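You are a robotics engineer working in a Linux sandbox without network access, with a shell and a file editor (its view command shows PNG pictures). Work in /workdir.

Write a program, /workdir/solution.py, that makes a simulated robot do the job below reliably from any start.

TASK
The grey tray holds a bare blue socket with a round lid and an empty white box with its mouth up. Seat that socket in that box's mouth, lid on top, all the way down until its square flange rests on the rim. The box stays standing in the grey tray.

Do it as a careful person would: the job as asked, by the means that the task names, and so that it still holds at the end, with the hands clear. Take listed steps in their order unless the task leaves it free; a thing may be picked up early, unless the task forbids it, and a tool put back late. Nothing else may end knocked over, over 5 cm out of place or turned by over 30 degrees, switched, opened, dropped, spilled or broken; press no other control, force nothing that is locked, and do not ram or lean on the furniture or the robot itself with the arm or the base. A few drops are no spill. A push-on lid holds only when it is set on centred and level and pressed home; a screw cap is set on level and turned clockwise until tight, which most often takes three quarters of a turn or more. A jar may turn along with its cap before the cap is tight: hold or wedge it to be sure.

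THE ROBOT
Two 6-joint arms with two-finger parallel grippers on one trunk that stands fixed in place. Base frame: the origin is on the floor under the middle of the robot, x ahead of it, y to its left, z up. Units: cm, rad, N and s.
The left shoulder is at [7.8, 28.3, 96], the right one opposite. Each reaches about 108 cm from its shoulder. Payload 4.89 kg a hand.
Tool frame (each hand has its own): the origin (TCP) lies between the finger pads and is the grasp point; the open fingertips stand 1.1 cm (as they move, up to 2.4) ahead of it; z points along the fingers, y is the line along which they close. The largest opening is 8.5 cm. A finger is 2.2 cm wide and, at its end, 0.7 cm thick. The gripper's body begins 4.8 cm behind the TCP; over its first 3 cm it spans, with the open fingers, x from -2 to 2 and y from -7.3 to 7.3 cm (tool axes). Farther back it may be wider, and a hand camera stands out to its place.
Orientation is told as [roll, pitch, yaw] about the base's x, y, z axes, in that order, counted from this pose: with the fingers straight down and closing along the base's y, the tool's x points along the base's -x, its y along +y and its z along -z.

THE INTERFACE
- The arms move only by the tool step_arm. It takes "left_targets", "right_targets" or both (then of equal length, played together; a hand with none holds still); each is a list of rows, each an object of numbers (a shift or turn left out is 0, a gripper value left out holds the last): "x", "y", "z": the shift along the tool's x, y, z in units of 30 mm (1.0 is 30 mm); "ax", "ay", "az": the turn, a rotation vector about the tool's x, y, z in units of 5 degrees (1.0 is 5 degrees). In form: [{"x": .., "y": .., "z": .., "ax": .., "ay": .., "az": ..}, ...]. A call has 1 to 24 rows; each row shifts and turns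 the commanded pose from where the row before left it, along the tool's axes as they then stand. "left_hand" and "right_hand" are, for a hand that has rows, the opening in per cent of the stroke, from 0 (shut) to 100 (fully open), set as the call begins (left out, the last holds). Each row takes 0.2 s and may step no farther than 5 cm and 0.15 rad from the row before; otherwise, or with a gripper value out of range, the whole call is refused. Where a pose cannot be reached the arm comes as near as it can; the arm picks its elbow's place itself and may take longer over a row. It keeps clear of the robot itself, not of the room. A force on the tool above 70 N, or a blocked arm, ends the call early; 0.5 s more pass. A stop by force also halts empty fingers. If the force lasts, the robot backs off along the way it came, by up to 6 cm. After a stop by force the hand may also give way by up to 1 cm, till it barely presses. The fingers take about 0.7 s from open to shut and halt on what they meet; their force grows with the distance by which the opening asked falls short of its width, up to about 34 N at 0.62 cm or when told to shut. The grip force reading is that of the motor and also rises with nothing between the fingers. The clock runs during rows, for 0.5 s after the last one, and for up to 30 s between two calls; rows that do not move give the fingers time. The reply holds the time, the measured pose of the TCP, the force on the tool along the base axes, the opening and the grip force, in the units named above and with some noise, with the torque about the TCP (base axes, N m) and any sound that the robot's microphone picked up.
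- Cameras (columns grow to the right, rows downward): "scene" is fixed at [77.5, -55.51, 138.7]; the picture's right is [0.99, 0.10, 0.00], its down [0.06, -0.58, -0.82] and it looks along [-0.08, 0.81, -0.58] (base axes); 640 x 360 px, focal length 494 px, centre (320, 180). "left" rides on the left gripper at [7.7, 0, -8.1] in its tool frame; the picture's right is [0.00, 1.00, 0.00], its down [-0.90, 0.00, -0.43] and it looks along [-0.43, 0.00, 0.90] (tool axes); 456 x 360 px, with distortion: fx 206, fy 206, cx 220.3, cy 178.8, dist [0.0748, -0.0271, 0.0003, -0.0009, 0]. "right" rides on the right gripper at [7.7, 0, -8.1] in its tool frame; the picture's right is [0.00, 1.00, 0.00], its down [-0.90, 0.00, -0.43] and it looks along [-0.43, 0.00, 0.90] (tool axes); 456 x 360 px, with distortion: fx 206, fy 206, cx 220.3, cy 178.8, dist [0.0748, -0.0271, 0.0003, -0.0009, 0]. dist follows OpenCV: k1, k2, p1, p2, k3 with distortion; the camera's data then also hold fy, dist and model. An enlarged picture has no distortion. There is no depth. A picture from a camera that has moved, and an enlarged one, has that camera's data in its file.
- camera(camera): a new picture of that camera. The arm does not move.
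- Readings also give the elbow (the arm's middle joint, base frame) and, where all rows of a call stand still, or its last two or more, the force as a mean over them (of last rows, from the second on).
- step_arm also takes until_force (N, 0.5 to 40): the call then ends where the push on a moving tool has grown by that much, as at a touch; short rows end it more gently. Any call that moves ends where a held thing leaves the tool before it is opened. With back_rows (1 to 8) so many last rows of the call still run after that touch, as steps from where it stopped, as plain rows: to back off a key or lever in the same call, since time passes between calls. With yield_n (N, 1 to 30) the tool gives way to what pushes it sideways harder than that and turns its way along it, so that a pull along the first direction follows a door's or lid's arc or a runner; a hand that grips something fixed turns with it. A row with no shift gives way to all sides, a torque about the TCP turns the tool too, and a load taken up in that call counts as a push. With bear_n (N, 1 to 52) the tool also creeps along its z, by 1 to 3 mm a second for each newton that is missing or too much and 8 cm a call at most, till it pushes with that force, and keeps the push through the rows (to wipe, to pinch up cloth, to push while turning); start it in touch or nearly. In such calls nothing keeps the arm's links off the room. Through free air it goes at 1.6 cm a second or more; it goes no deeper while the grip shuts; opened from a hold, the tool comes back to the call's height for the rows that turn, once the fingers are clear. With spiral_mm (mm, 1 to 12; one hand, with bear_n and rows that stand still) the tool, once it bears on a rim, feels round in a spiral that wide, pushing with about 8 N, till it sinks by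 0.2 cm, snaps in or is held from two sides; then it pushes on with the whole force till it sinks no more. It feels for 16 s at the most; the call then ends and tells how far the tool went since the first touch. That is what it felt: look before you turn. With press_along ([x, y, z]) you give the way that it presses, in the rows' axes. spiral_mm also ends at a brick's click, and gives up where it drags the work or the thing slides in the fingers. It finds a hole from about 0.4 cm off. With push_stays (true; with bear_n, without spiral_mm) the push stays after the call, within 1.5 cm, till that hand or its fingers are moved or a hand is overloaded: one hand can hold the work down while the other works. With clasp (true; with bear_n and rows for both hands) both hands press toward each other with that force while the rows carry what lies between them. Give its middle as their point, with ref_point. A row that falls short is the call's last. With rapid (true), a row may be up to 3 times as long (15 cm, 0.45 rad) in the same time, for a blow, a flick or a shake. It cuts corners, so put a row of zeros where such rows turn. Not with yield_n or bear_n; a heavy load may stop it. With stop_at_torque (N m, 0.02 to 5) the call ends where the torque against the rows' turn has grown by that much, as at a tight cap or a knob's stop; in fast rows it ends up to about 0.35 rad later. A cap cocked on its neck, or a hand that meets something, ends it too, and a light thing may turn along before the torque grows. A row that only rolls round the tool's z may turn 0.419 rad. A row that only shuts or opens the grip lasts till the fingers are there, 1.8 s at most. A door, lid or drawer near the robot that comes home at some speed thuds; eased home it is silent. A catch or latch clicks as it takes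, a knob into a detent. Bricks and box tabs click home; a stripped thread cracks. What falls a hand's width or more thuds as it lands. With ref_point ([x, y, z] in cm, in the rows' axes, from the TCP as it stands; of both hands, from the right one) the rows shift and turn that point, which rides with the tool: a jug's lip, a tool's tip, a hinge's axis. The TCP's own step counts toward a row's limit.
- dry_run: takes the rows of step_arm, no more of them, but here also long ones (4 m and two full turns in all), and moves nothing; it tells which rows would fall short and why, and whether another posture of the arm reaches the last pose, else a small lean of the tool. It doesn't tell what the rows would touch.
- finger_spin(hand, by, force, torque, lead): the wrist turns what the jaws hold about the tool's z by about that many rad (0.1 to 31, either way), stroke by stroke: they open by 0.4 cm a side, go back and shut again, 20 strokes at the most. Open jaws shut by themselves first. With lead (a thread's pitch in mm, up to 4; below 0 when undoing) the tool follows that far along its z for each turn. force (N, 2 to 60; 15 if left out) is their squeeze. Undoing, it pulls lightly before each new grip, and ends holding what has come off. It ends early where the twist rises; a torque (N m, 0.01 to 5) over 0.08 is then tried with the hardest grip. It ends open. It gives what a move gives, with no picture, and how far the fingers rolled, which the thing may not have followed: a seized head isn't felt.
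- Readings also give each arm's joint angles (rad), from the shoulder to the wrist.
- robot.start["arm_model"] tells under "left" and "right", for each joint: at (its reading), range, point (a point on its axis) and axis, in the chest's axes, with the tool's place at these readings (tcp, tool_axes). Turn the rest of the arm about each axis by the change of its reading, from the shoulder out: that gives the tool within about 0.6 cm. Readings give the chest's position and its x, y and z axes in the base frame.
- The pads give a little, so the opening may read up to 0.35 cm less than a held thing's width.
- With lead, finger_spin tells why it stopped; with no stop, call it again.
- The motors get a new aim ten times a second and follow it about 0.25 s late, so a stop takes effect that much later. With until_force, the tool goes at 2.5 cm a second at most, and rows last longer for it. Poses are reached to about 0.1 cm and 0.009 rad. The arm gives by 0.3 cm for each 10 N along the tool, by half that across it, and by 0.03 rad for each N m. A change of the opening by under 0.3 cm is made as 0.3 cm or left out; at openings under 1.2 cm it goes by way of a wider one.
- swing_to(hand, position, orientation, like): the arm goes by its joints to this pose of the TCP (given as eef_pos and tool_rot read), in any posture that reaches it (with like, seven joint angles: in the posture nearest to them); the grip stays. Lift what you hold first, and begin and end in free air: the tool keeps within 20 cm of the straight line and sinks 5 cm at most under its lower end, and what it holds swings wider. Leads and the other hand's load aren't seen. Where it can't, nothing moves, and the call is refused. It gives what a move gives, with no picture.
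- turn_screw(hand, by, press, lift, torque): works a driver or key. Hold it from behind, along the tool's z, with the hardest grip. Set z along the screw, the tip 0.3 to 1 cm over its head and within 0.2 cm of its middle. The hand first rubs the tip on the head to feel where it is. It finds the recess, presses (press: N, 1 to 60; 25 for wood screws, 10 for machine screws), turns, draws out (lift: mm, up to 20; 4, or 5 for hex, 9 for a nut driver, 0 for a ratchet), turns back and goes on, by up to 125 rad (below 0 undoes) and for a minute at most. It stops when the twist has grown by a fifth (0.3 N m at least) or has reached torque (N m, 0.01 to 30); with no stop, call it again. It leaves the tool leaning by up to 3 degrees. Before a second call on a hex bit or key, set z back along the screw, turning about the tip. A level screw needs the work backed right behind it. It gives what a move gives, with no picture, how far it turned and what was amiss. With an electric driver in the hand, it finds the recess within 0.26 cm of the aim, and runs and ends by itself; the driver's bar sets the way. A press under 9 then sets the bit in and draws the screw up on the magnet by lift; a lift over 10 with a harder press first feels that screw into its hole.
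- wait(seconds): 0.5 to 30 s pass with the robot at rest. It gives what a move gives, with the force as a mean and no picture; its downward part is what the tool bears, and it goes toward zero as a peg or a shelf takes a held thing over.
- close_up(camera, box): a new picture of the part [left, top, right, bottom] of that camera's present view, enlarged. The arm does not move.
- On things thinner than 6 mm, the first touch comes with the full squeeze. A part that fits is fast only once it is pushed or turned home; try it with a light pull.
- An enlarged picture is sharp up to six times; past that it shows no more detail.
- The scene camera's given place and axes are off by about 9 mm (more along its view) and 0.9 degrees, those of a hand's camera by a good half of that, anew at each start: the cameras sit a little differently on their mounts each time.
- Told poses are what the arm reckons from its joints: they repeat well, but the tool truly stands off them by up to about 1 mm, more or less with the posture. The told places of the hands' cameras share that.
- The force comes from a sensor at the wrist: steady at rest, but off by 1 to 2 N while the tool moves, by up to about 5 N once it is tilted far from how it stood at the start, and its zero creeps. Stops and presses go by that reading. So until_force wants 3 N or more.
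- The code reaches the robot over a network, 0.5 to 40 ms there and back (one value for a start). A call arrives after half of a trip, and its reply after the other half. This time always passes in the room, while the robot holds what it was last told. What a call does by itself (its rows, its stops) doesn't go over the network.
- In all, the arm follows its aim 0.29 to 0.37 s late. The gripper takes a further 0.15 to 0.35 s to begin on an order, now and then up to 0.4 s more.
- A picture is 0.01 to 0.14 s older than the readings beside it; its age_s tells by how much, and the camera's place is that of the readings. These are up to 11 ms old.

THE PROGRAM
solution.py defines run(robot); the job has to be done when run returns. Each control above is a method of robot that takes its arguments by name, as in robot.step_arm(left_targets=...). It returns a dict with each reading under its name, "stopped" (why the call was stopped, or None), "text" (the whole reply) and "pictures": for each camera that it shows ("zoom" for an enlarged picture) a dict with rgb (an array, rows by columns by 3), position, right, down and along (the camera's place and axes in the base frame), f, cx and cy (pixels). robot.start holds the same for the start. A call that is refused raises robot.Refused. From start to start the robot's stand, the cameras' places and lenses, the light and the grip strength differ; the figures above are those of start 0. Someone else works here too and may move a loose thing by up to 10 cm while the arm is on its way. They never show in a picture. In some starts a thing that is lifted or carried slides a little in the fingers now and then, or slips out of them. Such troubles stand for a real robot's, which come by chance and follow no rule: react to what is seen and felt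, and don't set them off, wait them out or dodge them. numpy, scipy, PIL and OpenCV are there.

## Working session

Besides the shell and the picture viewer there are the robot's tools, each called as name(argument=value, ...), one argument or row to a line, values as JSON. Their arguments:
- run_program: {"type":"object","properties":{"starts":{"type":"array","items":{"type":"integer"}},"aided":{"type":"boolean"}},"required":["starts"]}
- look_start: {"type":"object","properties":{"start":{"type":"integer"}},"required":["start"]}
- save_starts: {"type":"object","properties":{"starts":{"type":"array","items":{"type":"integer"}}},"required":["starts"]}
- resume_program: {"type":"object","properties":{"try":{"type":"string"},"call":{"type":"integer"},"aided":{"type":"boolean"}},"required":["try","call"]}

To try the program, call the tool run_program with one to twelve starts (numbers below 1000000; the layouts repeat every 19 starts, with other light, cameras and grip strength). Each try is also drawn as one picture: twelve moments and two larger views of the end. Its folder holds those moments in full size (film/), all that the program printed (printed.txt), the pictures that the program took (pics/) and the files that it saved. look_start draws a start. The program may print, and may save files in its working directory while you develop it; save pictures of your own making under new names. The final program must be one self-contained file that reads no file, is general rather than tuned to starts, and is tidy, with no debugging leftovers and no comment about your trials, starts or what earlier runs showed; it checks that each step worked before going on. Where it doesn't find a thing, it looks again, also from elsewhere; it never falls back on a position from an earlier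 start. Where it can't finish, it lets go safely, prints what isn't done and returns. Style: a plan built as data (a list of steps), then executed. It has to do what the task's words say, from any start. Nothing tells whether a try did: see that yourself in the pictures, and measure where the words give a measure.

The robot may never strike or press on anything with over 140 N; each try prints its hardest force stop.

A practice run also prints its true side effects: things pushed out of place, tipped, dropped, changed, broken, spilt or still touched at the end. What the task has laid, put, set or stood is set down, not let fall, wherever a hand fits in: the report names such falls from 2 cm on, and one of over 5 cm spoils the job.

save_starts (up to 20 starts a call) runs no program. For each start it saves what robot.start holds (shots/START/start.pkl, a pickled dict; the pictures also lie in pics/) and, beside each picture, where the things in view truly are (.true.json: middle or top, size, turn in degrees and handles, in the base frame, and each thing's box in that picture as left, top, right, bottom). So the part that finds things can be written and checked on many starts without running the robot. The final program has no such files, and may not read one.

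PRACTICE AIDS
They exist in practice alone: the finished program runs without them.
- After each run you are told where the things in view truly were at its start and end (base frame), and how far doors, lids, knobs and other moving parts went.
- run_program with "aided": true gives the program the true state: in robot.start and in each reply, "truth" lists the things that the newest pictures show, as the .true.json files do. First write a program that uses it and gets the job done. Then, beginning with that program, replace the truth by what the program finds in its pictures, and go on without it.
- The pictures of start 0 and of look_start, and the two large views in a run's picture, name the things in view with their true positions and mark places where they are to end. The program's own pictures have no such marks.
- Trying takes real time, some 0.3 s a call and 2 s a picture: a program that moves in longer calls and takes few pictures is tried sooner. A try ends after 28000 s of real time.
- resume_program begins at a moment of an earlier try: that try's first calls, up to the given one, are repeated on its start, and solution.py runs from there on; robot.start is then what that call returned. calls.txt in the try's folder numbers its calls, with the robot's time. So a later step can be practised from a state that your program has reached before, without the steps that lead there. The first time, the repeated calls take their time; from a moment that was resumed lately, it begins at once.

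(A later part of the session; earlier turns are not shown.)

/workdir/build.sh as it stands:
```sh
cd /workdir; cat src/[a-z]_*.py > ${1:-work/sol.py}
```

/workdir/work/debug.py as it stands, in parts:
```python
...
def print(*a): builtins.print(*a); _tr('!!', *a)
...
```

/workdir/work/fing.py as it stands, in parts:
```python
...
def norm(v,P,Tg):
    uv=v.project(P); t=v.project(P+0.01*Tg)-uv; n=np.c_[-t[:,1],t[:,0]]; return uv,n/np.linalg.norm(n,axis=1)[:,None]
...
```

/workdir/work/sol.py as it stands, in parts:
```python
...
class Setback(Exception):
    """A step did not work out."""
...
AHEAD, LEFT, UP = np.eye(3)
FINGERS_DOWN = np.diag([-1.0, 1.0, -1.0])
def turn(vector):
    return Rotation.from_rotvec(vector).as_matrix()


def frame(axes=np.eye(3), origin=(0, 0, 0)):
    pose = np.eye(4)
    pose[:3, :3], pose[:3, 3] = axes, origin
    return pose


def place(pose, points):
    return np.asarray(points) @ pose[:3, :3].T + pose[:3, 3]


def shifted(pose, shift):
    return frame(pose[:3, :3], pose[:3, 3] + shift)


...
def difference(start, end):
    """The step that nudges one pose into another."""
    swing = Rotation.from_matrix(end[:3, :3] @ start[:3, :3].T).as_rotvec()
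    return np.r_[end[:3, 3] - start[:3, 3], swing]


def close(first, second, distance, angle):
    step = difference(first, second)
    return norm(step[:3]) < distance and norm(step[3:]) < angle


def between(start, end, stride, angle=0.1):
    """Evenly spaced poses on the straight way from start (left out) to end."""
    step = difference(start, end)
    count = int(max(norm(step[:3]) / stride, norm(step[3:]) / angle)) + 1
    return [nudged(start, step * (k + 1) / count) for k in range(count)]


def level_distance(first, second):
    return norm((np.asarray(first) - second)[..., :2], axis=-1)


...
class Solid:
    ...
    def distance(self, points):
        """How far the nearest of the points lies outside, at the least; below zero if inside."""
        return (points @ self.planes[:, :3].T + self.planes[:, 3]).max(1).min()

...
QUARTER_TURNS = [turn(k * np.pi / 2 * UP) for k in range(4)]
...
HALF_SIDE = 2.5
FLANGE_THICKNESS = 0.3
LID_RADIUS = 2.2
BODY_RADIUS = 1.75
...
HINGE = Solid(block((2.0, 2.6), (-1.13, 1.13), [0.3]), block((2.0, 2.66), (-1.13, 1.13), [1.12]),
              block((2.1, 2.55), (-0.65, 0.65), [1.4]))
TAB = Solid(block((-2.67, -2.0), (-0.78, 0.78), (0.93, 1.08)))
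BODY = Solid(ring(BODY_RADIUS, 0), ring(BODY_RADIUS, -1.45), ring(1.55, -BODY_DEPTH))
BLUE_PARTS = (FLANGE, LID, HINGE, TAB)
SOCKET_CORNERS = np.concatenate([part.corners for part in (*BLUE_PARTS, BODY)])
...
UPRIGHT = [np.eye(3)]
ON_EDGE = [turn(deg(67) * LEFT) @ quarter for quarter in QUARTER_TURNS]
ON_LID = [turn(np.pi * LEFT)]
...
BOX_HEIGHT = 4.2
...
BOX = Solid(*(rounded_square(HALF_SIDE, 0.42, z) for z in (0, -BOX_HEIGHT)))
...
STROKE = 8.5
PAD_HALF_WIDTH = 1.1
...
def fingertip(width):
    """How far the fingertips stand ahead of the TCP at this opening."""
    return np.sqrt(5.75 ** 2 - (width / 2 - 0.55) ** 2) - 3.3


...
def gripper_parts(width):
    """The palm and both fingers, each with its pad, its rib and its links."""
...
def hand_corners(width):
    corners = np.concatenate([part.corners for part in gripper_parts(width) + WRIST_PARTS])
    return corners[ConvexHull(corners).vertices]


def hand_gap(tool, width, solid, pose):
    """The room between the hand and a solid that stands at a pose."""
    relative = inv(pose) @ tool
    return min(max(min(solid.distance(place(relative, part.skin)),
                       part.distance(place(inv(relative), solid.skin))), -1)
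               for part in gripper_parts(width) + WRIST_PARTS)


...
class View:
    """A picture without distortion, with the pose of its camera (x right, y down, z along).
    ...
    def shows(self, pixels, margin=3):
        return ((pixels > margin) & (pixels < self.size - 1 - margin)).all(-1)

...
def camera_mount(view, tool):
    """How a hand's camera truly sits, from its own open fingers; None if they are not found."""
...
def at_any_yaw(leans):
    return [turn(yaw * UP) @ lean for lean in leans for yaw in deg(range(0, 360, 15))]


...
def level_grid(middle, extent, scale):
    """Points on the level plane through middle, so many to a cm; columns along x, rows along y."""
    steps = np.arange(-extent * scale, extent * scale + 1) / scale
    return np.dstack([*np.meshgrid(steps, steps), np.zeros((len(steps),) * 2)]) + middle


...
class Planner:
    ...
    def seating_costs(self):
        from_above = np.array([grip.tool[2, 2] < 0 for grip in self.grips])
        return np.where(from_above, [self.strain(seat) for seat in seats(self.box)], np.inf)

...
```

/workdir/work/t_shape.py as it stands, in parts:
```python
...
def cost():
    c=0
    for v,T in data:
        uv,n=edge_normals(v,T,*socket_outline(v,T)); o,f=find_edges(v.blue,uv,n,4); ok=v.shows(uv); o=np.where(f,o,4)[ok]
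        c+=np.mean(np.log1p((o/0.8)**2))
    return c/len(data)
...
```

View /workdir/start0/pics/000_scene.png

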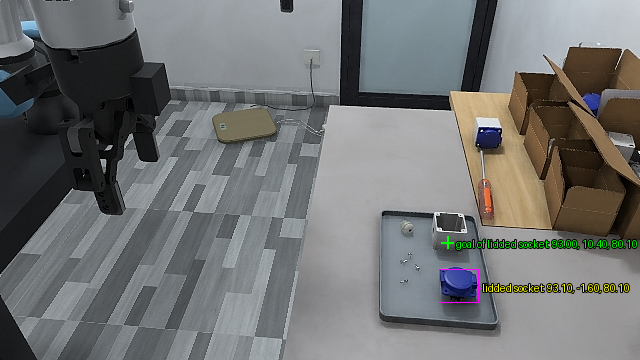

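```bash
cd /workdir && cp -r src work/src_v1 && cat > src/f_arm.py <<'E'


# ---------------------------------------------------------------------------- an arm

TOUCH_FORCE = 4
ROW_KEYS = ("x", "y", "z", "ax", "ay", "az")
MOST_ROWS = 24


class Arm:
    """One arm with its gripper and its camera."""

    def __init__(self, robot, side):
        self.robot, self.side = robot, side
        self.pose = self.width = self.joints = None
        self.note(robot.start)
        self.is_shut = False
        self.lens = View(robot.start["pictures"][side])
        self.camera = inv(self.pose) @ self.lens.pose
        self.mount = None

        chest = frame(np.array(robot.start["chest axes"]).T, robot.start["chest position"])
        model = robot.start["arm_model"][side]
        points, tcp = place(chest, model["point"]), place(chest, model["tcp"])
        axes = np.array(model["axis"]) @ chest[:3, :3].T
        wrist = points[5] + axes[5] * ((tcp - points[5]) @ axes[5])
        self.shoulder = points[0]
        self.offset = (wrist - points[0]) @ axes[1]
        self.span = sum(norm(np.cross(points[b] - points[a], axes[1])) for a, b in ((1, 3), (3, 4)))
        self.wrist_length, self.hand_length = norm(wrist - points[5]), norm(tcp - wrist)
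        self.roll_sign = np.sign(axes[6] @ (tcp - wrist))
        self.roll_limit = model["range"][6][1]
        self.parked = frame(FINGERS_DOWN, (52, self.shoulder[1], chest[2, 3] + 12))

    def note(self, reply):
        """Take over the readings of a reply; returns why the call was stopped, if it was."""
        angles = reply[f"{self.side}_tool_rot"]
        self.pose = frame(Rotation.from_euler("xyz", angles).as_matrix() @ FINGERS_DOWN,
                          reply[f"{self.side}_eef_pos"])
        self.width = reply[f"{self.side}_grip_width"]
        self.joints = list(reply[f"{self.side}_joint angles"])
        return reply["stopped"]

    # What the arm can reach

    def posture(self, tools):
        """For tool poses: the reach to spare, the last joint's angle and the forearm's height."""
        along = tools[..., :3, 2]
        wrist = tools[..., :3, 3] - self.hand_length * along - self.shoulder
        bearing = (np.arctan2(wrist[..., 1], wrist[..., 0])
                   - np.arcsin(np.clip(self.offset / norm(wrist[..., :2], axis=-1), -1, 1)))
        across = np.stack([-np.sin(bearing), np.cos(bearing), 0 * bearing], -1)
        link = np.cross(along, across)
        link /= norm(link, axis=-1, keepdims=True) + 1e-9
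        forearm = wrist - self.offset * across - self.wrist_length * link
        roll = np.arctan2((link * tools[..., :3, 1]).sum(-1), -(link * tools[..., :3, 0]).sum(-1))
        return (self.span - norm(forearm, axis=-1), self.roll_sign * roll,
                forearm[..., 2] + self.shoulder[2])

    def strain(self, tools, floor):
        """How near tool poses come to the arm's limits; infinite where they are beyond them."""
        spare, roll, height = self.posture(tools)
        spare_roll = self.roll_limit - np.abs(roll)
        possible = ((spare > 0.4) & (spare_roll > 0.03) & (height > floor + 6.5)
                    & (tools[..., 2, 2] < -np.cos(deg(63))))
        nearness = np.maximum(0, 3 - spare) + 6 * np.maximum(0, 0.35 - spare_roll)
        return np.where(possible, nearness, np.inf)

    def can_follow(self, tools, floor):
        tools = np.array(tools)
        rolls = self.posture(tools)[1]
        return np.isfinite(self.strain(tools, floor)).all() and (np.abs(np.diff(rolls)) < 1).all()

    # Moving

    def play(self, rows, **options):
        """Run rows of step_arm; returns why they were stopped, if they were."""
        for first in range(0, len(rows), MOST_ROWS):
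            options[f"{self.side}_targets"] = rows[first:first + MOST_ROWS]
            stopped = self.note(self.robot.step_arm(**options))
            if stopped:
                return stopped
        return None

    def rows_to(self, goals, stride):
        rows, last = [], self.pose
        for goal in goals:
            for pose in between(last, goal, stride):
                shift, swing = difference(last, pose).reshape(2, 3) @ last[:3, :3]
                rows.append(dict(zip(ROW_KEYS, map(float, np.r_[shift / 3, swing / deg(5)]))))
                last = pose
        return rows

    def check_arrival(self, goal, stopped):
        if stopped or not close(self.pose, goal, 0.5, deg(3)):
            raise Setback(f"the {self.side} hand's move ended early ({stopped or 'it fell short'})")

    def move(self, *goals, stride=2.0, **options):
        """Go through poses in straight lines and come to rest."""
        self.check_arrival(goals[-1], self.play(self.rows_to(goals, stride) + [{}, {}], **options))

    def touch(self, goal):
        """Creep toward a pose; tells whether something was met on the way."""
        return bool(self.play(self.rows_to([goal], 0.3) + [{}], until_force=TOUCH_FORCE))

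    def swing(self, goal):
        """Go by the joints, with an empty hand and through free air."""
        if close(self.pose, goal, 0.5, deg(3)):
            return
        like = self.joints[:6] + [float(self.posture(goal)[1])]
        angles = Rotation.from_matrix(goal[:3, :3] @ FINGERS_DOWN).as_euler("xyz")
        stopped = self.note(self.robot.swing_to(hand=self.side, position=goal[:3, 3].tolist(),
                                                orientation=angles.tolist(), like=like))
        self.rest(0.5)
        self.check_arrival(goal, stopped)

    def rest(self, seconds):
        self.note(self.robot.wait(seconds=seconds))

    def set_opening(self, width):
        """Open to a width, or shut at 0."""
        self.is_shut = width == 0
        for _ in range(3):
            self.play([{}] * 4, **{f"{self.side}_hand": min(100.0, 100 * float(width) / STROKE)})
            if self.is_shut or abs(self.width - min(width, STROKE)) < 0.3:
                return
        raise Setback(f"the {self.side} fingers did not open as asked")

    # Looking

    def view(self, picture, screens):
        fingers = [(part, self.pose) for part in gripper_parts(round(self.width + 0.05, 1))]
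        return View(picture, self.mount, fingers + list(screens))

    def look(self, screens=()):
        return self.view(self.robot.camera(camera=self.side)["pictures"][self.side], screens)

    def enlarge(self, point, radius, mount):
        """An enlarged picture of what is round a point; None if the camera does not face it."""
        local = place(inv(self.pose @ self.camera @ mount), point)
        if local[2] < 3:
            return None
        middle = cv2.projectPoints(local[None], np.zeros(3), np.zeros(3), self.lens.matrix,
                                   self.lens.distortion)[0].ravel()
        if not self.lens.shows(middle):
            return None
        share = min(1, 2 * self.lens.focal[0] * radius / local[2] / self.lens.size[1])
        half = share * self.lens.size / 2
        middle = np.clip(middle, half, self.lens.size - half)
        part = np.r_[middle - half, middle + half].round().astype(int).tolist()
        return self.robot.close_up(camera=self.side, box=part)["pictures"]["zoom"]

    def look_at(self, point, radius, screens=()):
        picture = self.enlarge(point, radius, self.mount)
        return picture and self.view(picture, screens)

    def ready_camera(self):
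        """Open the fingers wide and, the first time, find from them how the camera sits."""
        if self.width < STROKE - 0.1:
            self.set_opening(STROKE)
        if self.mount is None:
            picture = self.enlarge(place(self.pose, (0, 0, -1)), 6.5, np.eye(4))
            self.mount = camera_mount(View(picture), self.pose)
        if self.mount is None:
            raise Setback(f"the {self.side} camera does not make out its own fingers")
E
cat > src/g_grips.py <<'E'


# ---------------------------------------------------------------------------- grips and ways

Grip = namedtuple("Grip", "tool width cost")
Transfer = namedtuple("Transfer", "arm grip opening source target is_seat")

STANDOFF = 3.5
GROUND_CLEARANCE = 1.2
REGRIP_COST = 12


def grips_round_axis(inward, stop, width, azimuths, cost):
    """Tool poses in the socket's frame that close across its axis, up to the height stop."""
    tip = fingertip(width)
    for azimuth, lean in product(azimuths, range(-72, 73, 8)):
        for closing in np.outer((1, -1), turn(deg(azimuth) * UP) @ LEFT):
            along = turn(deg(lean) * closing) @ inward
            side = np.cross(closing, along)
            slant = np.clip(side @ inward / (along @ inward), -1, 1)
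            origin = -0.55 * slant * side - (tip - 0.55) * along
            deepest = PAD_HALF_WIDTH * abs(side @ inward) + tip * (along @ inward)
            origin[2] = stop - deepest * inward[2]
            yield Grip(frame(np.c_[side, closing, along], origin), width, cost(azimuth, lean))


@lru_cache(maxsize=None)
def all_grips():
    """By the sides of the lid, which is best; else from hinge to tab, or by the body."""
    above_flange = FLANGE_THICKNESS + 0.12
    by_lid = grips_round_axis(-UP, above_flange, 2 * LID_RADIUS, range(-45, 46, 5),
                              lambda azimuth, lean: abs(azimuth) / 15 + abs(abs(lean) - 48) / 12)
    ends = np.r_[HINGE.skin, TAB.skin]
    grips = [grip for grip in by_lid if min(part.distance(place(inv(grip.tool), ends))
                                            for part in gripper_parts(grip.width)) > 0.1]
    grips += grips_round_axis(-UP, above_flange, 5.5, range(60, 121, 10),
                              lambda azimuth, lean: 8 + abs(azimuth - 90) / 15)
    grips += grips_round_axis(UP, -0.15, 2 * BODY_RADIUS, range(0, 180, 15), lambda *_: 3)
    return grips


def backed_off(tool, distance=STANDOFF):
    return shifted(tool, -distance * tool[:3, 2])


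def seats(box):
    return [box @ frame(quarter) for quarter in QUARTER_TURNS]


def at_height(socket, grip, height):
    """The socket's pose moved up or down so that it and the hand just clear a height."""
    lowest = min(place(socket, SOCKET_CORNERS)[:, 2].min(),
                 place(socket @ grip.tool, hand_corners(grip.width))[:, 2].min())
    return shifted(socket, (height - lowest) * UP)


def carrying_way(source, target, grip, box):
    """Tool poses that lift the socket just above the box's rim and bring it over a target."""
    return [at_height(socket, grip, box[2, 3] + 0.5) @ grip.tool
            for socket in [source] + between(source, target, 2.0)]


class Planner:
    """Chooses the arm, the grip and the place for the next move of the socket.

    Costs are tables by arm and grip. A grip like one that was tried at the same place costs more.
    """

    def __init__(self, arms, arm_in_use, box, source, tried):
        self.arms, self.box, self.floor, self.source = arms, box, box[2, 3] - BOX_HEIGHT, source
        self.grips = all_grips()
        self.tools = np.array([grip.tool for grip in self.grips])
        self.widths = np.array([grip.width for grip in self.grips])
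        self.grip_costs = np.array([[grip.cost + 5 * (arm is not arm_in_use) for grip in self.grips]
                                    for arm in arms])
        self.taking_costs = self.grip_costs + self.strain(source)
        for tool in tried:
            apart = np.abs(source @ self.tools - tool)
            self.taking_costs += 4 * ((apart[:, :3, 3].max(1) < 1) & (apart[:, :3, :3].max((1, 2)) < 0.2))
        from_above = self.tools[:, 2, 2] < 0
        self.seating_costs = np.where(from_above, [self.strain(seat) for seat in seats(box)], np.inf)

    def strain(self, socket):
        """The cost of holding the socket in this pose, best with the hand's camera on top."""
        tools = socket @ self.tools
        lowest = np.empty(len(tools))
        for width in set(self.widths):
            corners = np.r_[hand_corners(width), hand_corners(width + 1)]
            alike = self.widths == width
            lowest[alike] = (tools[alike, 2, :3] @ corners.T).min(1) + tools[alike, 2, 3]
        camera_below = np.maximum(0, -tools[:, 2, 0])
        return np.where((lowest > self.floor + GROUND_CLEARANCE) & (camera_below < 0.4),
                        [arm.strain(tools, self.floor) + 4 * camera_below for arm in self.arms],
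                        np.inf)

    def opening(self, tool, grip):
        """An opening at which the hand can come to this pose and leave it past the box."""
        way = [backed_off(tool, distance) for distance in (0, 1, 2, STANDOFF)]
        for slack, room in ((1.0, 0.3), (0.5, 0.1)):
            if all(hand_gap(pose, grip.width + slack, BOX, self.box) > room for pose in way):
                return grip.width + slack
        return None

    def cheapest(self, targets, costs, is_seat):
        """The cheapest transfer in which the hand clears the box and the arm can follow."""
        swings = np.array([norm(difference(self.source, target)[3:]) for target in targets])
        costs = costs + self.taking_costs + swings[:, None, None]
        opening = lru_cache(maxsize=None)(
            lambda k: self.opening(self.source @ self.tools[k], self.grips[k]))
        for index in np.argsort(costs, axis=None)[:min(3000, np.isfinite(costs).sum())]:
            i, j, k = np.unravel_index(index, costs.shape)
            target, arm, grip = targets[i], self.arms[j], self.grips[k]
            if opening(k) is None:
                continue
            take, leave = self.source @ grip.tool, target @ grip.tool
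            way = carrying_way(self.source, target, grip, self.box)
            if (arm.can_follow([backed_off(take), take, *way, leave, backed_off(leave)], self.floor)
                    and (is_seat or self.opening(leave, grip))):
                return Transfer(arm, grip, opening(k), self.source, target, is_seat)
        return None

    def to_seat(self):
        """The transfer straight into the box, if there is one."""
        return self.cheapest(seats(self.box), self.seating_costs, True)

    def to_rest(self, ground):
        """The transfer to that resting pose on bare ground from which the box is best reached."""
        if len(ground) == 0:
            return None
        from_box = level_distance(ground, self.box[:3, 3])
        spots = [ground[np.argmin(np.maximum(level_distance(ground, arm.shoulder), arm.span)
                                  + 0.3 * from_box)] for arm in self.arms]
        rests = [frame(axes, spot - (SOCKET_CORNERS @ axes[2]).min() * UP)
                 for spot in spots for axes in at_any_yaw(UPRIGHT + ON_EDGE)]
        strains = np.array([self.strain(rest) for rest in rests])
        onward = self.seating_costs.min(0)
        for _ in range(2):
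            to_go = REGRIP_COST + (strains + self.grip_costs + onward).min((1, 2))[:, None, None]
            onward = np.minimum(onward, (strains + to_go).min(0))
        return self.cheapest(rests, strains + to_go, False)
E
sh build.sh
cat > work/t_cover.py <<'E'
import sys,pickle,time; sys.path.insert(0,'work')
from sol import *
np.set_printoptions(precision=1,suppress=True,linewidth=200)
class R: pass
r=R(); r.start=pickle.load(open('shots/0/start.pkl','rb'))
arms=[Arm(r,s) for s in ('right','left')]
def ground(B,S):
    P=level_grid((B[0]-6,B[1]-6,78.3),30,1).reshape(-1,3); d=P[:,:2]-B[:2]-[-3,-6]
    inside=(abs(d[:,0])<3.5)&(abs(d[:,1])<7)
    out=(np.maximum(abs(d[:,0])-8.5,abs(d[:,1])-12)>4.3)&(d[:,0]>-14)&(d[:,0]<12)&(d[:,1]<14)
    ok=(inside|out)&(level_distance(P,B)>7)&(level_distance(P,S)>7)
    for q in ((-6.9,1.8),(-6.5,-4.8),(-5.5,-7),(-7.7,-10.3)): ok&=level_distance(P,np.r_[B[:2]+q,0])>4.8
    return P[ok]
def short(t):
    o=[]
    for S in (t.source,t.target):
        z=(S@t.grip.tool)[:3,2]; o.append('%.0f/%.0f'%(np.degrees(np.arctan2(z[1],z[0])),np.degrees(np.arccos(-z[2]))))
    return '%s w%.1f %s->%s tilt%.0f'%(t.arm.side[0],t.grip.width,*o,np.degrees(np.arccos(np.clip(t.target[2,2],-1,1))))
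def solve(S,box):
    arm=arms[0]; out=[]
    for n in range(5):
        P=Planner(arms,arm,box,S,[]); t=P.to_seat() or P.to_rest(ground(box[:3,3],S[:3,3]))
        if t is None: return out+['FAIL']
        out.append(short(t))
        if t.is_seat: return out
        S,arm=t.target,t.arm
    return out+['LOOP']
if __name__=='__main__':
    kind=sys.argv[1]; rng=np.random.default_rng(int(sys.argv[3]) if len(sys.argv)>3 else 0); res=[]
    leans={'up':UPRIGHT,'tight':UPRIGHT,'edge':ON_EDGE,'lid':ON_LID}[kind]
    while len(res)<int(sys.argv[2]):
        B=[(93,10.4),(98,.4),(98,5.4)][len(res)%3]; box=frame(origin=(*B,82.5))
        yaw=rng.uniform(-180,180) if kind in('edge','lid') else rng.normal(0,30)
        ax=turn(deg(yaw)*UP)@leans[rng.integers(len(leans))]
        p=np.r_[B+rng.uniform((-9,-15),(3,2)),78.3-(SOCKET_CORNERS@ax[2]).min()]; S=frame(ax,p)
        gap=min(max(BOX.distance(place(inv(box)@S,s.skin)),s.distance(place(inv(S)@box,BOX.skin))) for s in (*BLUE_PARTS,BODY))
        if gap<0 or kind=='tight' and gap>0.6: continue
        t=time.time(); o=solve(S,box); res.append(o)
        if len(o)>2 or o[-1] in('FAIL','LOOP') or '-v' in sys.argv: print(B,p[:2]-B,'axis %.0f hinge up %.1f yaw %.0f gap %.1f'%(np.degrees(np.arctan2(ax[1,2],ax[0,2])),ax[2,0],yaw,gap),o,'%.1fs'%(time.time()-t),flush=True)
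    print(kind,'fail',sum(o[-1] in('FAIL','LOOP') for o in res),'of',len(res),np.bincount([len(o) for o in res]))
E
(OMP_NUM_THREADS=1 python3 work/t_cover.py tight 30 0 -v > work/c1.txt &  OMP_NUM_THREADS=1 python3 work/t_cover.py edge 40 0 -v > work/c2.txt; wait); cat work/c1.txt work/c2.txt
```

```text
(93, 10.4) [-0.2 -5.8] axis 0 hinge up 0.0 yaw 39 gap 0.1 ['r w4.4 79/48->40/48 tilt0'] 0.9s
(98, 0.4) [ 1.4 -5.8] axis 0 hinge up 0.0 yaw -22 gap 0.3 ['l w4.4 -47/48->-25/48 tilt0'] 0.2s
(98, 5.4) [-2.  -5.6] axis 0 hinge up 0.0 yaw 3 gap 0.5 ['r w4.4 43/48->40/48 tilt0'] 0.1s
(93, 10.4) [-5.7 -3.1] axis 0 hinge up 0.0 yaw -9 gap 0.4 ['r w4.4 -14/48->-5/48 tilt0'] 0.0s
(98, 0.4) [-5.8 -0.3] axis 0 hinge up 0.0 yaw -16 gap 0.3 ['r w4.4 -26/48->-10/48 tilt0'] 0.0s
(98, 5.4) [ 1.9 -5.5] axis 0 hinge up 0.0 yaw -6 gap 0.3 ['l w4.4 -46/48->-40/48 tilt0'] 0.2s
(93, 10.4) [-5.2 -2.9] axis 0 hinge up 0.0 yaw 20 gap 0.1 ['r w4.4 10/48->-10/48 tilt0'] 0.1s
(98, 0.4) [-5.5 -1.9] axis 0 hinge up 0.0 yaw 14 gap 0.2 ['r w4.4 4/48->-10/48 tilt0'] 0.0s
(98, 5.4) [-3.7 -5. ] axis 0 hinge up 0.0 yaw -1 gap 0.0 ['r w4.4 -1/56->0/56 tilt0'] 0.0s
(93, 10.4) [ 1.4 -5.4] axis 0 hinge up 0.0 yaw -14 gap 0.1 ['l w4.4 -54/48->-40/48 tilt0'] 0.2s
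(98, 0.4) [-0.9 -6. ] axis 0 hinge up 0.0 yaw 29 gap 0.3 ['r w4.4 69/48->40/48 tilt0'] 0.1s
(98, 5.4) [-0.9 -5.5] axis 0 hinge up 0.0 yaw 5 gap 0.4 ['r w4.4 45/56->40/56 tilt0'] 0.1s
(93, 10.4) [-5.6  0.8] axis 0 hinge up 0.0 yaw 29 gap 0.0 ['r w4.4 14/48->-15/48 tilt0'] 0.4s
(98, 0.4) [-4.4 -4.6] axis 0 hinge up 0.0 yaw -11 gap 0.0 ['r w4.4 -11/56->0/56 tilt0'] 0.1s
(98, 5.4) [-6.3 -2.1] axis 0 hinge up 0.0 yaw 47 gap 0.5 ['r w4.4 87/48->40/48 tilt0'] 0.2s
(93, 10.4) [-6.  -1.3] axis 0 hinge up 0.0 yaw 27 gap 0.4 ['r w4.4 67/48->40/48 tilt0'] 0.3s
(98, 0.4) [-5.7 -2.1] axis 0 hinge up 0.0 yaw 9 gap 0.5 ['r w4.4 -1/48->-10/48 tilt0'] 0.0s
(98, 5.4) [-5.5 -1.2] axis 0 hinge up 0.0 yaw -18 gap 0.0 ['r w4.4 -18/48->0/48 tilt0'] 0.0s
(93, 10.4) [-5.4 -4.3] axis 0 hinge up 0.0 yaw -2 gap 0.4 ['r w4.4 -7/48->-5/48 tilt0'] 0.0s
(98, 0.4) [-2.1 -6.2] axis 0 hinge up 0.0 yaw -54 gap 0.5 ['r w4.4 91/48->55/48 tilt0'] 0.1s
(98, 5.4) [ 0.2 -5.6] axis 0 hinge up 0.0 yaw -7 gap 0.5 ['r w5.5 53/56->60/56 tilt0'] 0.3s
(93, 10.4) [-3.9 -5.4] axis 0 hinge up 0.0 yaw -5 gap 0.5 ['r w4.4 -5/56->0/56 tilt0'] 0.1s
(98, 0.4) [ 0.8 -5.4] axis 0 hinge up 0.0 yaw -11 gap 0.1 ['r w5.5 59/56->70/56 tilt0'] 0.2s
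(98, 5.4) [-6.1 -1. ] axis 0 hinge up 0.0 yaw 35 gap 0.5 ['r w4.4 65/48->30/48 tilt0'] 0.1s
(93, 10.4) [-5.  -4.5] axis 0 hinge up 0.0 yaw 8 gap 0.3 ['r w4.4 3/48->-5/48 tilt0'] 0.0s
(98, 0.4) [-5.  -3.7] axis 0 hinge up 0.0 yaw 5 gap 0.1 ['r w4.4 -5/48->-10/48 tilt0'] 0.0s
(98, 5.4) [-3.8 -5.9] axis 0 hinge up 0.0 yaw 16 gap 0.5 ['r w4.4 56/48->40/48 tilt0'] 0.0s
(93, 10.4) [-5.4  1.7] axis 0 hinge up 0.0 yaw -3 gap 0.3 ['r w4.4 -8/48->-5/48 tilt0'] 0.0s
(98, 0.4) [-6.   0.4] axis 0 hinge up 0.0 yaw -42 gap 0.2 ['r w4.4 -37/48->5/48 tilt0'] 0.0s
(98, 5.4) [-4.1 -5.3] axis 0 hinge up 0.0 yaw 6 gap 0.2 ['r w4.4 6/48->0/48 tilt0'] 0.0s
tight fail 0 of 30 [ 0 30]
(93, 10.4) [ -8.5 -14.7] axis 49 hinge up 0.9 yaw 49 gap 11.6 ['r w4.4 -75/5->-49/5 tilt67', 'r w4.4 -58/17->75/56 tilt0'] 0.8s
(98, 0.4) [ 2.  -4.7] axis 113 hinge up -0.0 yaw 113 gap 0.0 ['FAIL'] 0.3s
(98, 5.4) [  1.3 -14.4] axis -179 hinge up 0.9 yaw -179 gap 9.4 ['r w4.4 1/19->-0/48 tilt0'] 0.0s
(93, 10.4) [ 1.4 -5.8] axis 83 hinge up 0.0 yaw 83 gap 1.2 ['FAIL'] 0.4s
(98, 0.4) [ -3.9 -14.5] axis -72 hinge up -0.9 yaw -72 gap 9.3 ['r w4.4 87/12->5/56 tilt0'] 0.0s
(98, 5.4) [-0.7 -8.4] axis 67 hinge up 0.0 yaw 67 gap 3.7 ['FAIL'] 0.3s
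(93, 10.4) [-0.3 -6.1] axis -131 hinge up 0.9 yaw -131 gap 0.8 ['r w4.4 37/19->5/48 tilt0'] 0.0s
(98, 0.4) [-2.1 -9.5] axis -51 hinge up -0.0 yaw -51 gap 4.3 ['FAIL'] 0.4s
(98, 5.4) [ -1.5 -13.6] axis -98 hinge up -0.0 yaw -98 gap 8.2 ['r w5.5 60/21->10/48 tilt0'] 0.0s
(93, 10.4) [-6.1 -0.1] axis 120 hinge up -0.0 yaw 120 gap 1.1 ['l w5.5 -60/59->-0/8 tilt0'] 0.0s
(98, 0.4) [ -5.  -12.4] axis -159 hinge up 0.0 yaw -159 gap 7.8 ['r w5.5 57/14->-10/56 tilt0'] 0.0s
(98, 5.4) [ -6.2 -14.1] axis -18 hinge up 0.0 yaw -18 gap 9.6 ['r w5.5 46/11->34/11 tilt67', 'r w5.5 150/11->-0/56 tilt0'] 0.4s
(93, 10.4) [ -6.6 -13.5] axis -34 hinge up 0.0 yaw -34 gap 9.2 ['r w5.5 109/14->10/56 tilt0'] 0.0s
(98, 0.4) [ -0.9 -11.6] axis 29 hinge up 0.0 yaw 29 gap 6.1 ['FAIL'] 0.3s
(98, 5.4) [ -4.6 -13.2] axis 159 hinge up -0.0 yaw 159 gap 8.2 ['r w5.5 -21/59->165/8 tilt0', 'r w4.4 40/48->55/48 tilt0'] 0.4s
(93, 10.4) [-3.9 -4.5] axis -0 hinge up 0.0 yaw -0 gap 0.1 ['FAIL'] 0.3s
(98, 0.4) [-7.2  1.5] axis 165 hinge up -0.9 yaw 165 gap 1.9 ['r w4.4 31/17->75/56 tilt0'] 0.0s
(98, 5.4) [ -3.2 -11. ] axis 140 hinge up -0.0 yaw 140 gap 5.7 ['r w5.5 -40/59->135/8 tilt0', 'r w4.4 80/48->35/48 tilt0'] 0.5s
(93, 10.4) [  2.1 -10.5] axis 109 hinge up 0.0 yaw 109 gap 5.8 ['l w5.5 -71/51->-0/16 tilt0'] 0.0s
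(98, 0.4) [  2.2 -14.3] axis 14 hinge up 0.9 yaw 14 gap 9.1 ['FAIL'] 0.3s
(98, 5.4) [ -1.6 -14.5] axis 84 hinge up -0.0 yaw 84 gap 10.0 ['FAIL'] 0.3s
(93, 10.4) [ 0.1 -6.3] axis 79 hinge up -0.0 yaw 79 gap 1.8 ['l w5.5 -31/10->-35/10 tilt67', 'l w5.5 -105/59->-0/8 tilt0'] 0.3s
(98, 0.4) [-8.2 -0.7] axis 154 hinge up -0.9 yaw 154 gap 2.9 ['r w4.4 21/17->75/56 tilt0'] 0.0s
(98, 5.4) [ -5.9 -10.9] axis 22 hinge up -0.0 yaw 22 gap 6.3 ['FAIL'] 0.3s
(93, 10.4) [ -7.5 -10.1] axis 140 hinge up -0.9 yaw 140 gap 6.7 ['r w4.4 6/17->75/56 tilt0'] 0.0s
(98, 0.4) [ 2.5 -8.7] axis 46 hinge up -0.0 yaw 46 gap 3.3 ['FAIL'] 0.4s
(98, 5.4) [  1.2 -12.5] axis 19 hinge up -0.9 yaw 19 gap 7.3 ['FAIL'] 0.4s
(93, 10.4) [  1.9 -14.3] axis -34 hinge up 0.9 yaw -34 gap 9.2 ['r w4.4 45/19->34/19 tilt67', 'r w4.4 146/19->-5/48 tilt0'] 0.4s
(98, 0.4) [  1.  -14.8] axis 116 hinge up 0.0 yaw 116 gap 9.8 ['FAIL'] 0.2s
(98, 5.4) [-8.1 -3.9] axis -49 hinge up -0.0 yaw -49 gap 2.8 ['r w5.5 15/11->19/11 tilt67', 'r w5.5 135/11->-0/56 tilt0'] 0.3s
(93, 10.4) [  2.3 -12.8] axis -81 hinge up 0.0 yaw -81 gap 7.5 ['FAIL'] 0.3s
(98, 0.4) [-8.3 -8.5] axis 131 hinge up 0.9 yaw 131 gap 6.0 ['r w4.4 -2/17->75/56 tilt0'] 0.0s
(98, 5.4) [-5.8 -0.3] axis -69 hinge up -0.0 yaw -69 gap 0.3 ['FAIL'] 0.3s
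(93, 10.4) [-6.8 -0. ] axis -66 hinge up 0.9 yaw -66 gap 1.6 ['r w4.4 37/18->43/18 tilt67', 'r w4.4 131/19->-5/48 tilt0'] 0.3s
(98, 0.4) [  1.3 -10.8] axis 89 hinge up 0.9 yaw 89 gap 6.3 ['r w4.4 11/19->11/19 tilt67', 'r w4.4 -43/17->75/56 tilt0'] 0.3s
(98, 5.4) [ -0.4 -12.2] axis -129 hinge up -0.9 yaw -129 gap 6.9 ['r w4.4 40/19->5/48 tilt0'] 0.0s
(93, 10.4) [ 1.9 -5.5] axis -38 hinge up 0.9 yaw -38 gap 0.4 ['FAIL'] 0.2s
(98, 0.4) [-2.7 -6.1] axis 28 hinge up 0.9 yaw 28 gap 1.1 ['FAIL'] 0.2s
(98, 5.4) [ 2.8 -5.3] axis -148 hinge up -0.9 yaw -148 gap 0.3 ['r w4.4 27/35->40/35 tilt67', 'r w4.4 45/11->0/56 tilt0'] 0.3s
(93, 10.4) [-6.7 -3.6] axis -65 hinge up 0.0 yaw -65 gap 1.8 ['r w5.5 79/14->10/56 tilt0'] 0.0s
edge fail 16 of 40 [ 0 30 10]
```

```bash
cd /workdir && python3 - <<'E'
import re
s=open('src/g_grips.py').read()
s=s.replace('''@lru_cache(maxsize=None)
def all_grips():
    """By the sides of the lid, which is best; else from hinge to tab, or by the body."""
''','''def grips_across_flange(width, cost):
    """Tool poses in the socket's frame that close on two edges of the flange, from any side."""
    for quarter, lean in product(QUARTER_TURNS, range(0, 360, 10)):
        axes = quarter @ turn(deg(lean) * LEFT)
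        yield Grip(frame(axes, (0.2 - fingertip(width)) * axes[:, 2]), width, cost)


@lru_cache(maxsize=None)
def all_grips():
    """By the sides of the lid, which is best; else from hinge to tab, by the flange or the body."""
''')
s=s.replace('''    grips += grips_round_axis(UP, -0.15''','''    grips += grips_across_flange(2 * HALF_SIDE + 0.15, 2)
    grips += grips_round_axis(UP, -0.15''')
s=s.replace('Grip = namedtuple("Grip", "tool width cost")','Grip = namedtuple("Grip", "tool width cost can_seat")')
s=s.replace("width, cost(azimuth, lean))","width, cost(azimuth, lean), stop > 0)")
s=s.replace("* axes[:, 2]), width, cost)","* axes[:, 2]), width, cost, False)")
s=s.replace('''        from_above = self.tools[:, 2, 2] < 0
        self.seating_costs = np.where(from_above, [self.strain(seat) for seat in seats(box)], np.inf)
''','''        self.seating_costs = np.where([grip.can_seat for grip in self.grips],
                                      [self.strain(seat) for seat in seats(box)], np.inf)
''')
s=s.replace('''        return np.where((lowest > self.floor + GROUND_CLEARANCE) & (camera_below < 0.4),
                        [arm.strain(tools, self.floor) + 4 * camera_below for arm in self.arms],
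                        np.inf)
''','''        awkward = 4 * camera_below + 8 * np.maximum(0, self.floor + TRAY_DEPTH - lowest)
        return np.where((lowest > self.floor + 0.3) & (camera_below < 0.4),
                        [arm.strain(tools, self.floor) + awkward for arm in self.arms], np.inf)
''').replace("GROUND_CLEARANCE = 1.2","TRAY_DEPTH = 1.2")
open('src/g_grips.py','w').write(s)
E
sh build.sh; (OMP_NUM_THREADS=1 python3 work/t_cover.py lid 40 0 -v > work/c1.txt &  OMP_NUM_THREADS=1 python3 work/t_cover.py edge 120 0 > work/c2.txt; wait); cat work/c1.txt | tail -16; cat work/c2.txt
```

```text
(98, 0.4) [ -6.3 -12.9] axis 140 hinge up -0.0 yaw 140 gap 8.2 ['FAIL'] 0.5s
(98, 5.4) [-2.  -5.6] axis -76 hinge up -0.0 yaw -76 gap 0.3 ['FAIL'] 0.3s
(93, 10.4) [ -2.3 -10.1] axis 111 hinge up -0.0 yaw 111 gap 4.5 ['FAIL'] 0.3s
(98, 0.4) [-4.6 -5.6] axis 165 hinge up -0.0 yaw 165 gap 1.1 ['FAIL'] 0.4s
(98, 5.4) [  1.2 -12.5] axis 34 hinge up -0.0 yaw 34 gap 6.8 ['FAIL'] 0.3s
(93, 10.4) [  1.9 -14.3] axis -34 hinge up -0.0 yaw -34 gap 8.5 ['FAIL'] 0.4s
(98, 0.4) [ -4.6 -13.7] axis -176 hinge up -0.0 yaw -176 gap 8.6 ['FAIL'] 0.3s
(98, 5.4) [-5.7 -3.1] axis 55 hinge up -0.0 yaw 55 gap 0.1 ['FAIL'] 0.3s
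(93, 10.4) [-7.5 -0.3] axis 160 hinge up -0.0 yaw 160 gap 1.9 ['FAIL'] 0.3s
(98, 0.4) [-4.4 -7.7] axis -159 hinge up -0.0 yaw -159 gap 2.3 ['FAIL'] 0.4s
(98, 5.4) [-5.8 -0.3] axis -69 hinge up -0.0 yaw -69 gap 0.2 ['FAIL'] 0.3s
(93, 10.4) [-2.9 -9.1] axis 137 hinge up -0.0 yaw 137 gap 3.4 ['FAIL'] 0.3s
(98, 0.4) [ -5.2 -11.9] axis 178 hinge up -0.0 yaw 178 gap 7.0 ['FAIL'] 0.4s
(98, 5.4) [ -6.  -12.6] axis 130 hinge up -0.0 yaw 130 gap 7.6 ['FAIL'] 0.3s
(93, 10.4) [ -0.4 -12.2] axis 61 hinge up -0.0 yaw 61 gap 6.4 ['FAIL'] 0.3s
lid fail 40 of 40 [ 0 40]
(98, 0.4) [ 2.  -4.7] axis 113 hinge up -0.0 yaw 113 gap 0.0 ['FAIL'] 0.8s
(93, 10.4) [ 1.9 -5.5] axis -38 hinge up 0.9 yaw -38 gap 0.4 ['FAIL'] 0.3s
(93, 10.4) [-5.1 -1.5] axis 104 hinge up 0.0 yaw 104 gap 0.0 ['FAIL'] 0.8s
edge fail 3 of 120 [ 0 77 43]
```

```bash
cd /workdir && python3 - <<'E'
s=open('src/g_grips.py').read()
s=s.replace('''        self.seating_costs = np.where([grip.can_seat for grip in self.grips],
                                      [self.strain(seat) for seat in seats(box)], np.inf)
''','''        sees_box = self.tools[:, 2, 0] > -0.4
        self.seating_costs = np.where(sees_box & [grip.can_seat for grip in self.grips],
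                                      [self.strain(seat) for seat in seats(box)], np.inf)
''')
s=s.replace('''            lowest[alike] = (tools[alike, 2, :3] @ corners.T).min(1) + tools[alike, 2, 3]
''','''            heights = tools[alike, 2, :3] @ corners.T + tools[alike, 2, 3:]
            lowest[alike] = (heights - TRAY_DEPTH * (corners[:, 2] < 0)).min(1)
''')
s=s.replace('''        return np.where((lowest > self.floor + 0.3) & (camera_below < 0.4),
''','''        return np.where(lowest > self.floor + 0.3,
''')
open('src/g_grips.py','w').write(s)
E
sh build.sh; (OMP_NUM_THREADS=1 python3 work/t_cover.py lid 20 0 -v > work/c1.txt &  OMP_NUM_THREADS=1 python3 work/t_cover.py edge 60 0 > work/c2.txt; wait); cat work/c1.txt | tail -21; cat work/c2.txt
```

```text
(93, 10.4) [ -5.8 -14.3] axis 49 hinge up -0.0 yaw 49 gap 9.2 ['FAIL'] 0.7s
(98, 0.4) [-0.2 -5.8] axis 38 hinge up -0.0 yaw 38 gap 0.2 ['FAIL'] 0.3s
(98, 5.4) [  0.8 -15. ] axis 157 hinge up -0.0 yaw 157 gap 9.3 ['FAIL'] 0.3s
(93, 10.4) [-8.6 -2.6] axis 129 hinge up -0.0 yaw 129 gap 2.9 ['FAIL'] 0.3s
(98, 0.4) [ 1.4 -5.8] axis -117 hinge up -0.0 yaw -117 gap 0.1 ['FAIL'] 0.3s
(98, 5.4) [ -3.9 -14.5] axis -72 hinge up -0.0 yaw -72 gap 9.0 ['FAIL'] 0.3s
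(93, 10.4) [ -4.3 -12.7] axis 68 hinge up -0.0 yaw 68 gap 7.7 ['FAIL'] 0.3s
(98, 0.4) [-2.7 -9.7] axis 80 hinge up -0.0 yaw 80 gap 4.5 ['FAIL'] 0.3s
(98, 5.4) [-2.1 -9.5] axis -51 hinge up -0.0 yaw -51 gap 3.7 ['FAIL'] 0.3s
(93, 10.4) [-4.9 -8.3] axis 34 hinge up -0.0 yaw 34 gap 3.3 ['FAIL'] 0.3s
(98, 0.4) [-6.3 -4.4] axis 140 hinge up -0.0 yaw 140 gap 1.5 ['FAIL'] 0.3s
(98, 5.4) [  1.5 -14. ] axis -94 hinge up -0.0 yaw -94 gap 8.8 ['FAIL'] 0.3s
(93, 10.4) [-7.2 -7.3] axis -59 hinge up -0.0 yaw -59 gap 4.2 ['FAIL'] 0.3s
(98, 0.4) [ -6.2 -14.1] axis 107 hinge up -0.0 yaw 107 gap 9.0 ['FAIL'] 0.3s
(98, 5.4) [ -6.6 -13.5] axis -34 hinge up -0.0 yaw -34 gap 9.0 ['FAIL'] 0.3s
(93, 10.4) [-5.4 -3.6] axis 29 hinge up -0.0 yaw 29 gap 0.6 ['FAIL'] 0.3s
(98, 0.4) [ 2.3 -8.8] axis -108 hinge up -0.0 yaw -108 gap 3.3 ['FAIL'] 0.3s
(98, 5.4) [ 2.5 -6.5] axis -21 hinge up -0.0 yaw -21 gap 0.9 ['FAIL'] 0.3s
(93, 10.4) [-7.6 -2.6] axis 156 hinge up -0.0 yaw 156 gap 2.0 ['FAIL'] 0.3s
(98, 0.4) [  2.6 -14.7] axis 154 hinge up -0.0 yaw 154 gap 9.1 ['FAIL'] 0.3s
lid fail 20 of 20 [ 0 20]
(98, 0.4) [ 2.  -4.7] axis 113 hinge up -0.0 yaw 113 gap 0.0 ['FAIL'] 0.5s
(93, 10.4) [ 1.9 -5.5] axis -38 hinge up 0.9 yaw -38 gap 0.4 ['FAIL'] 0.4s
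(93, 10.4) [-5.1 -1.5] axis 104 hinge up 0.0 yaw 104 gap 0.0 ['FAIL'] 0.8s
edge fail 3 of 60 [ 0 37 23]
```

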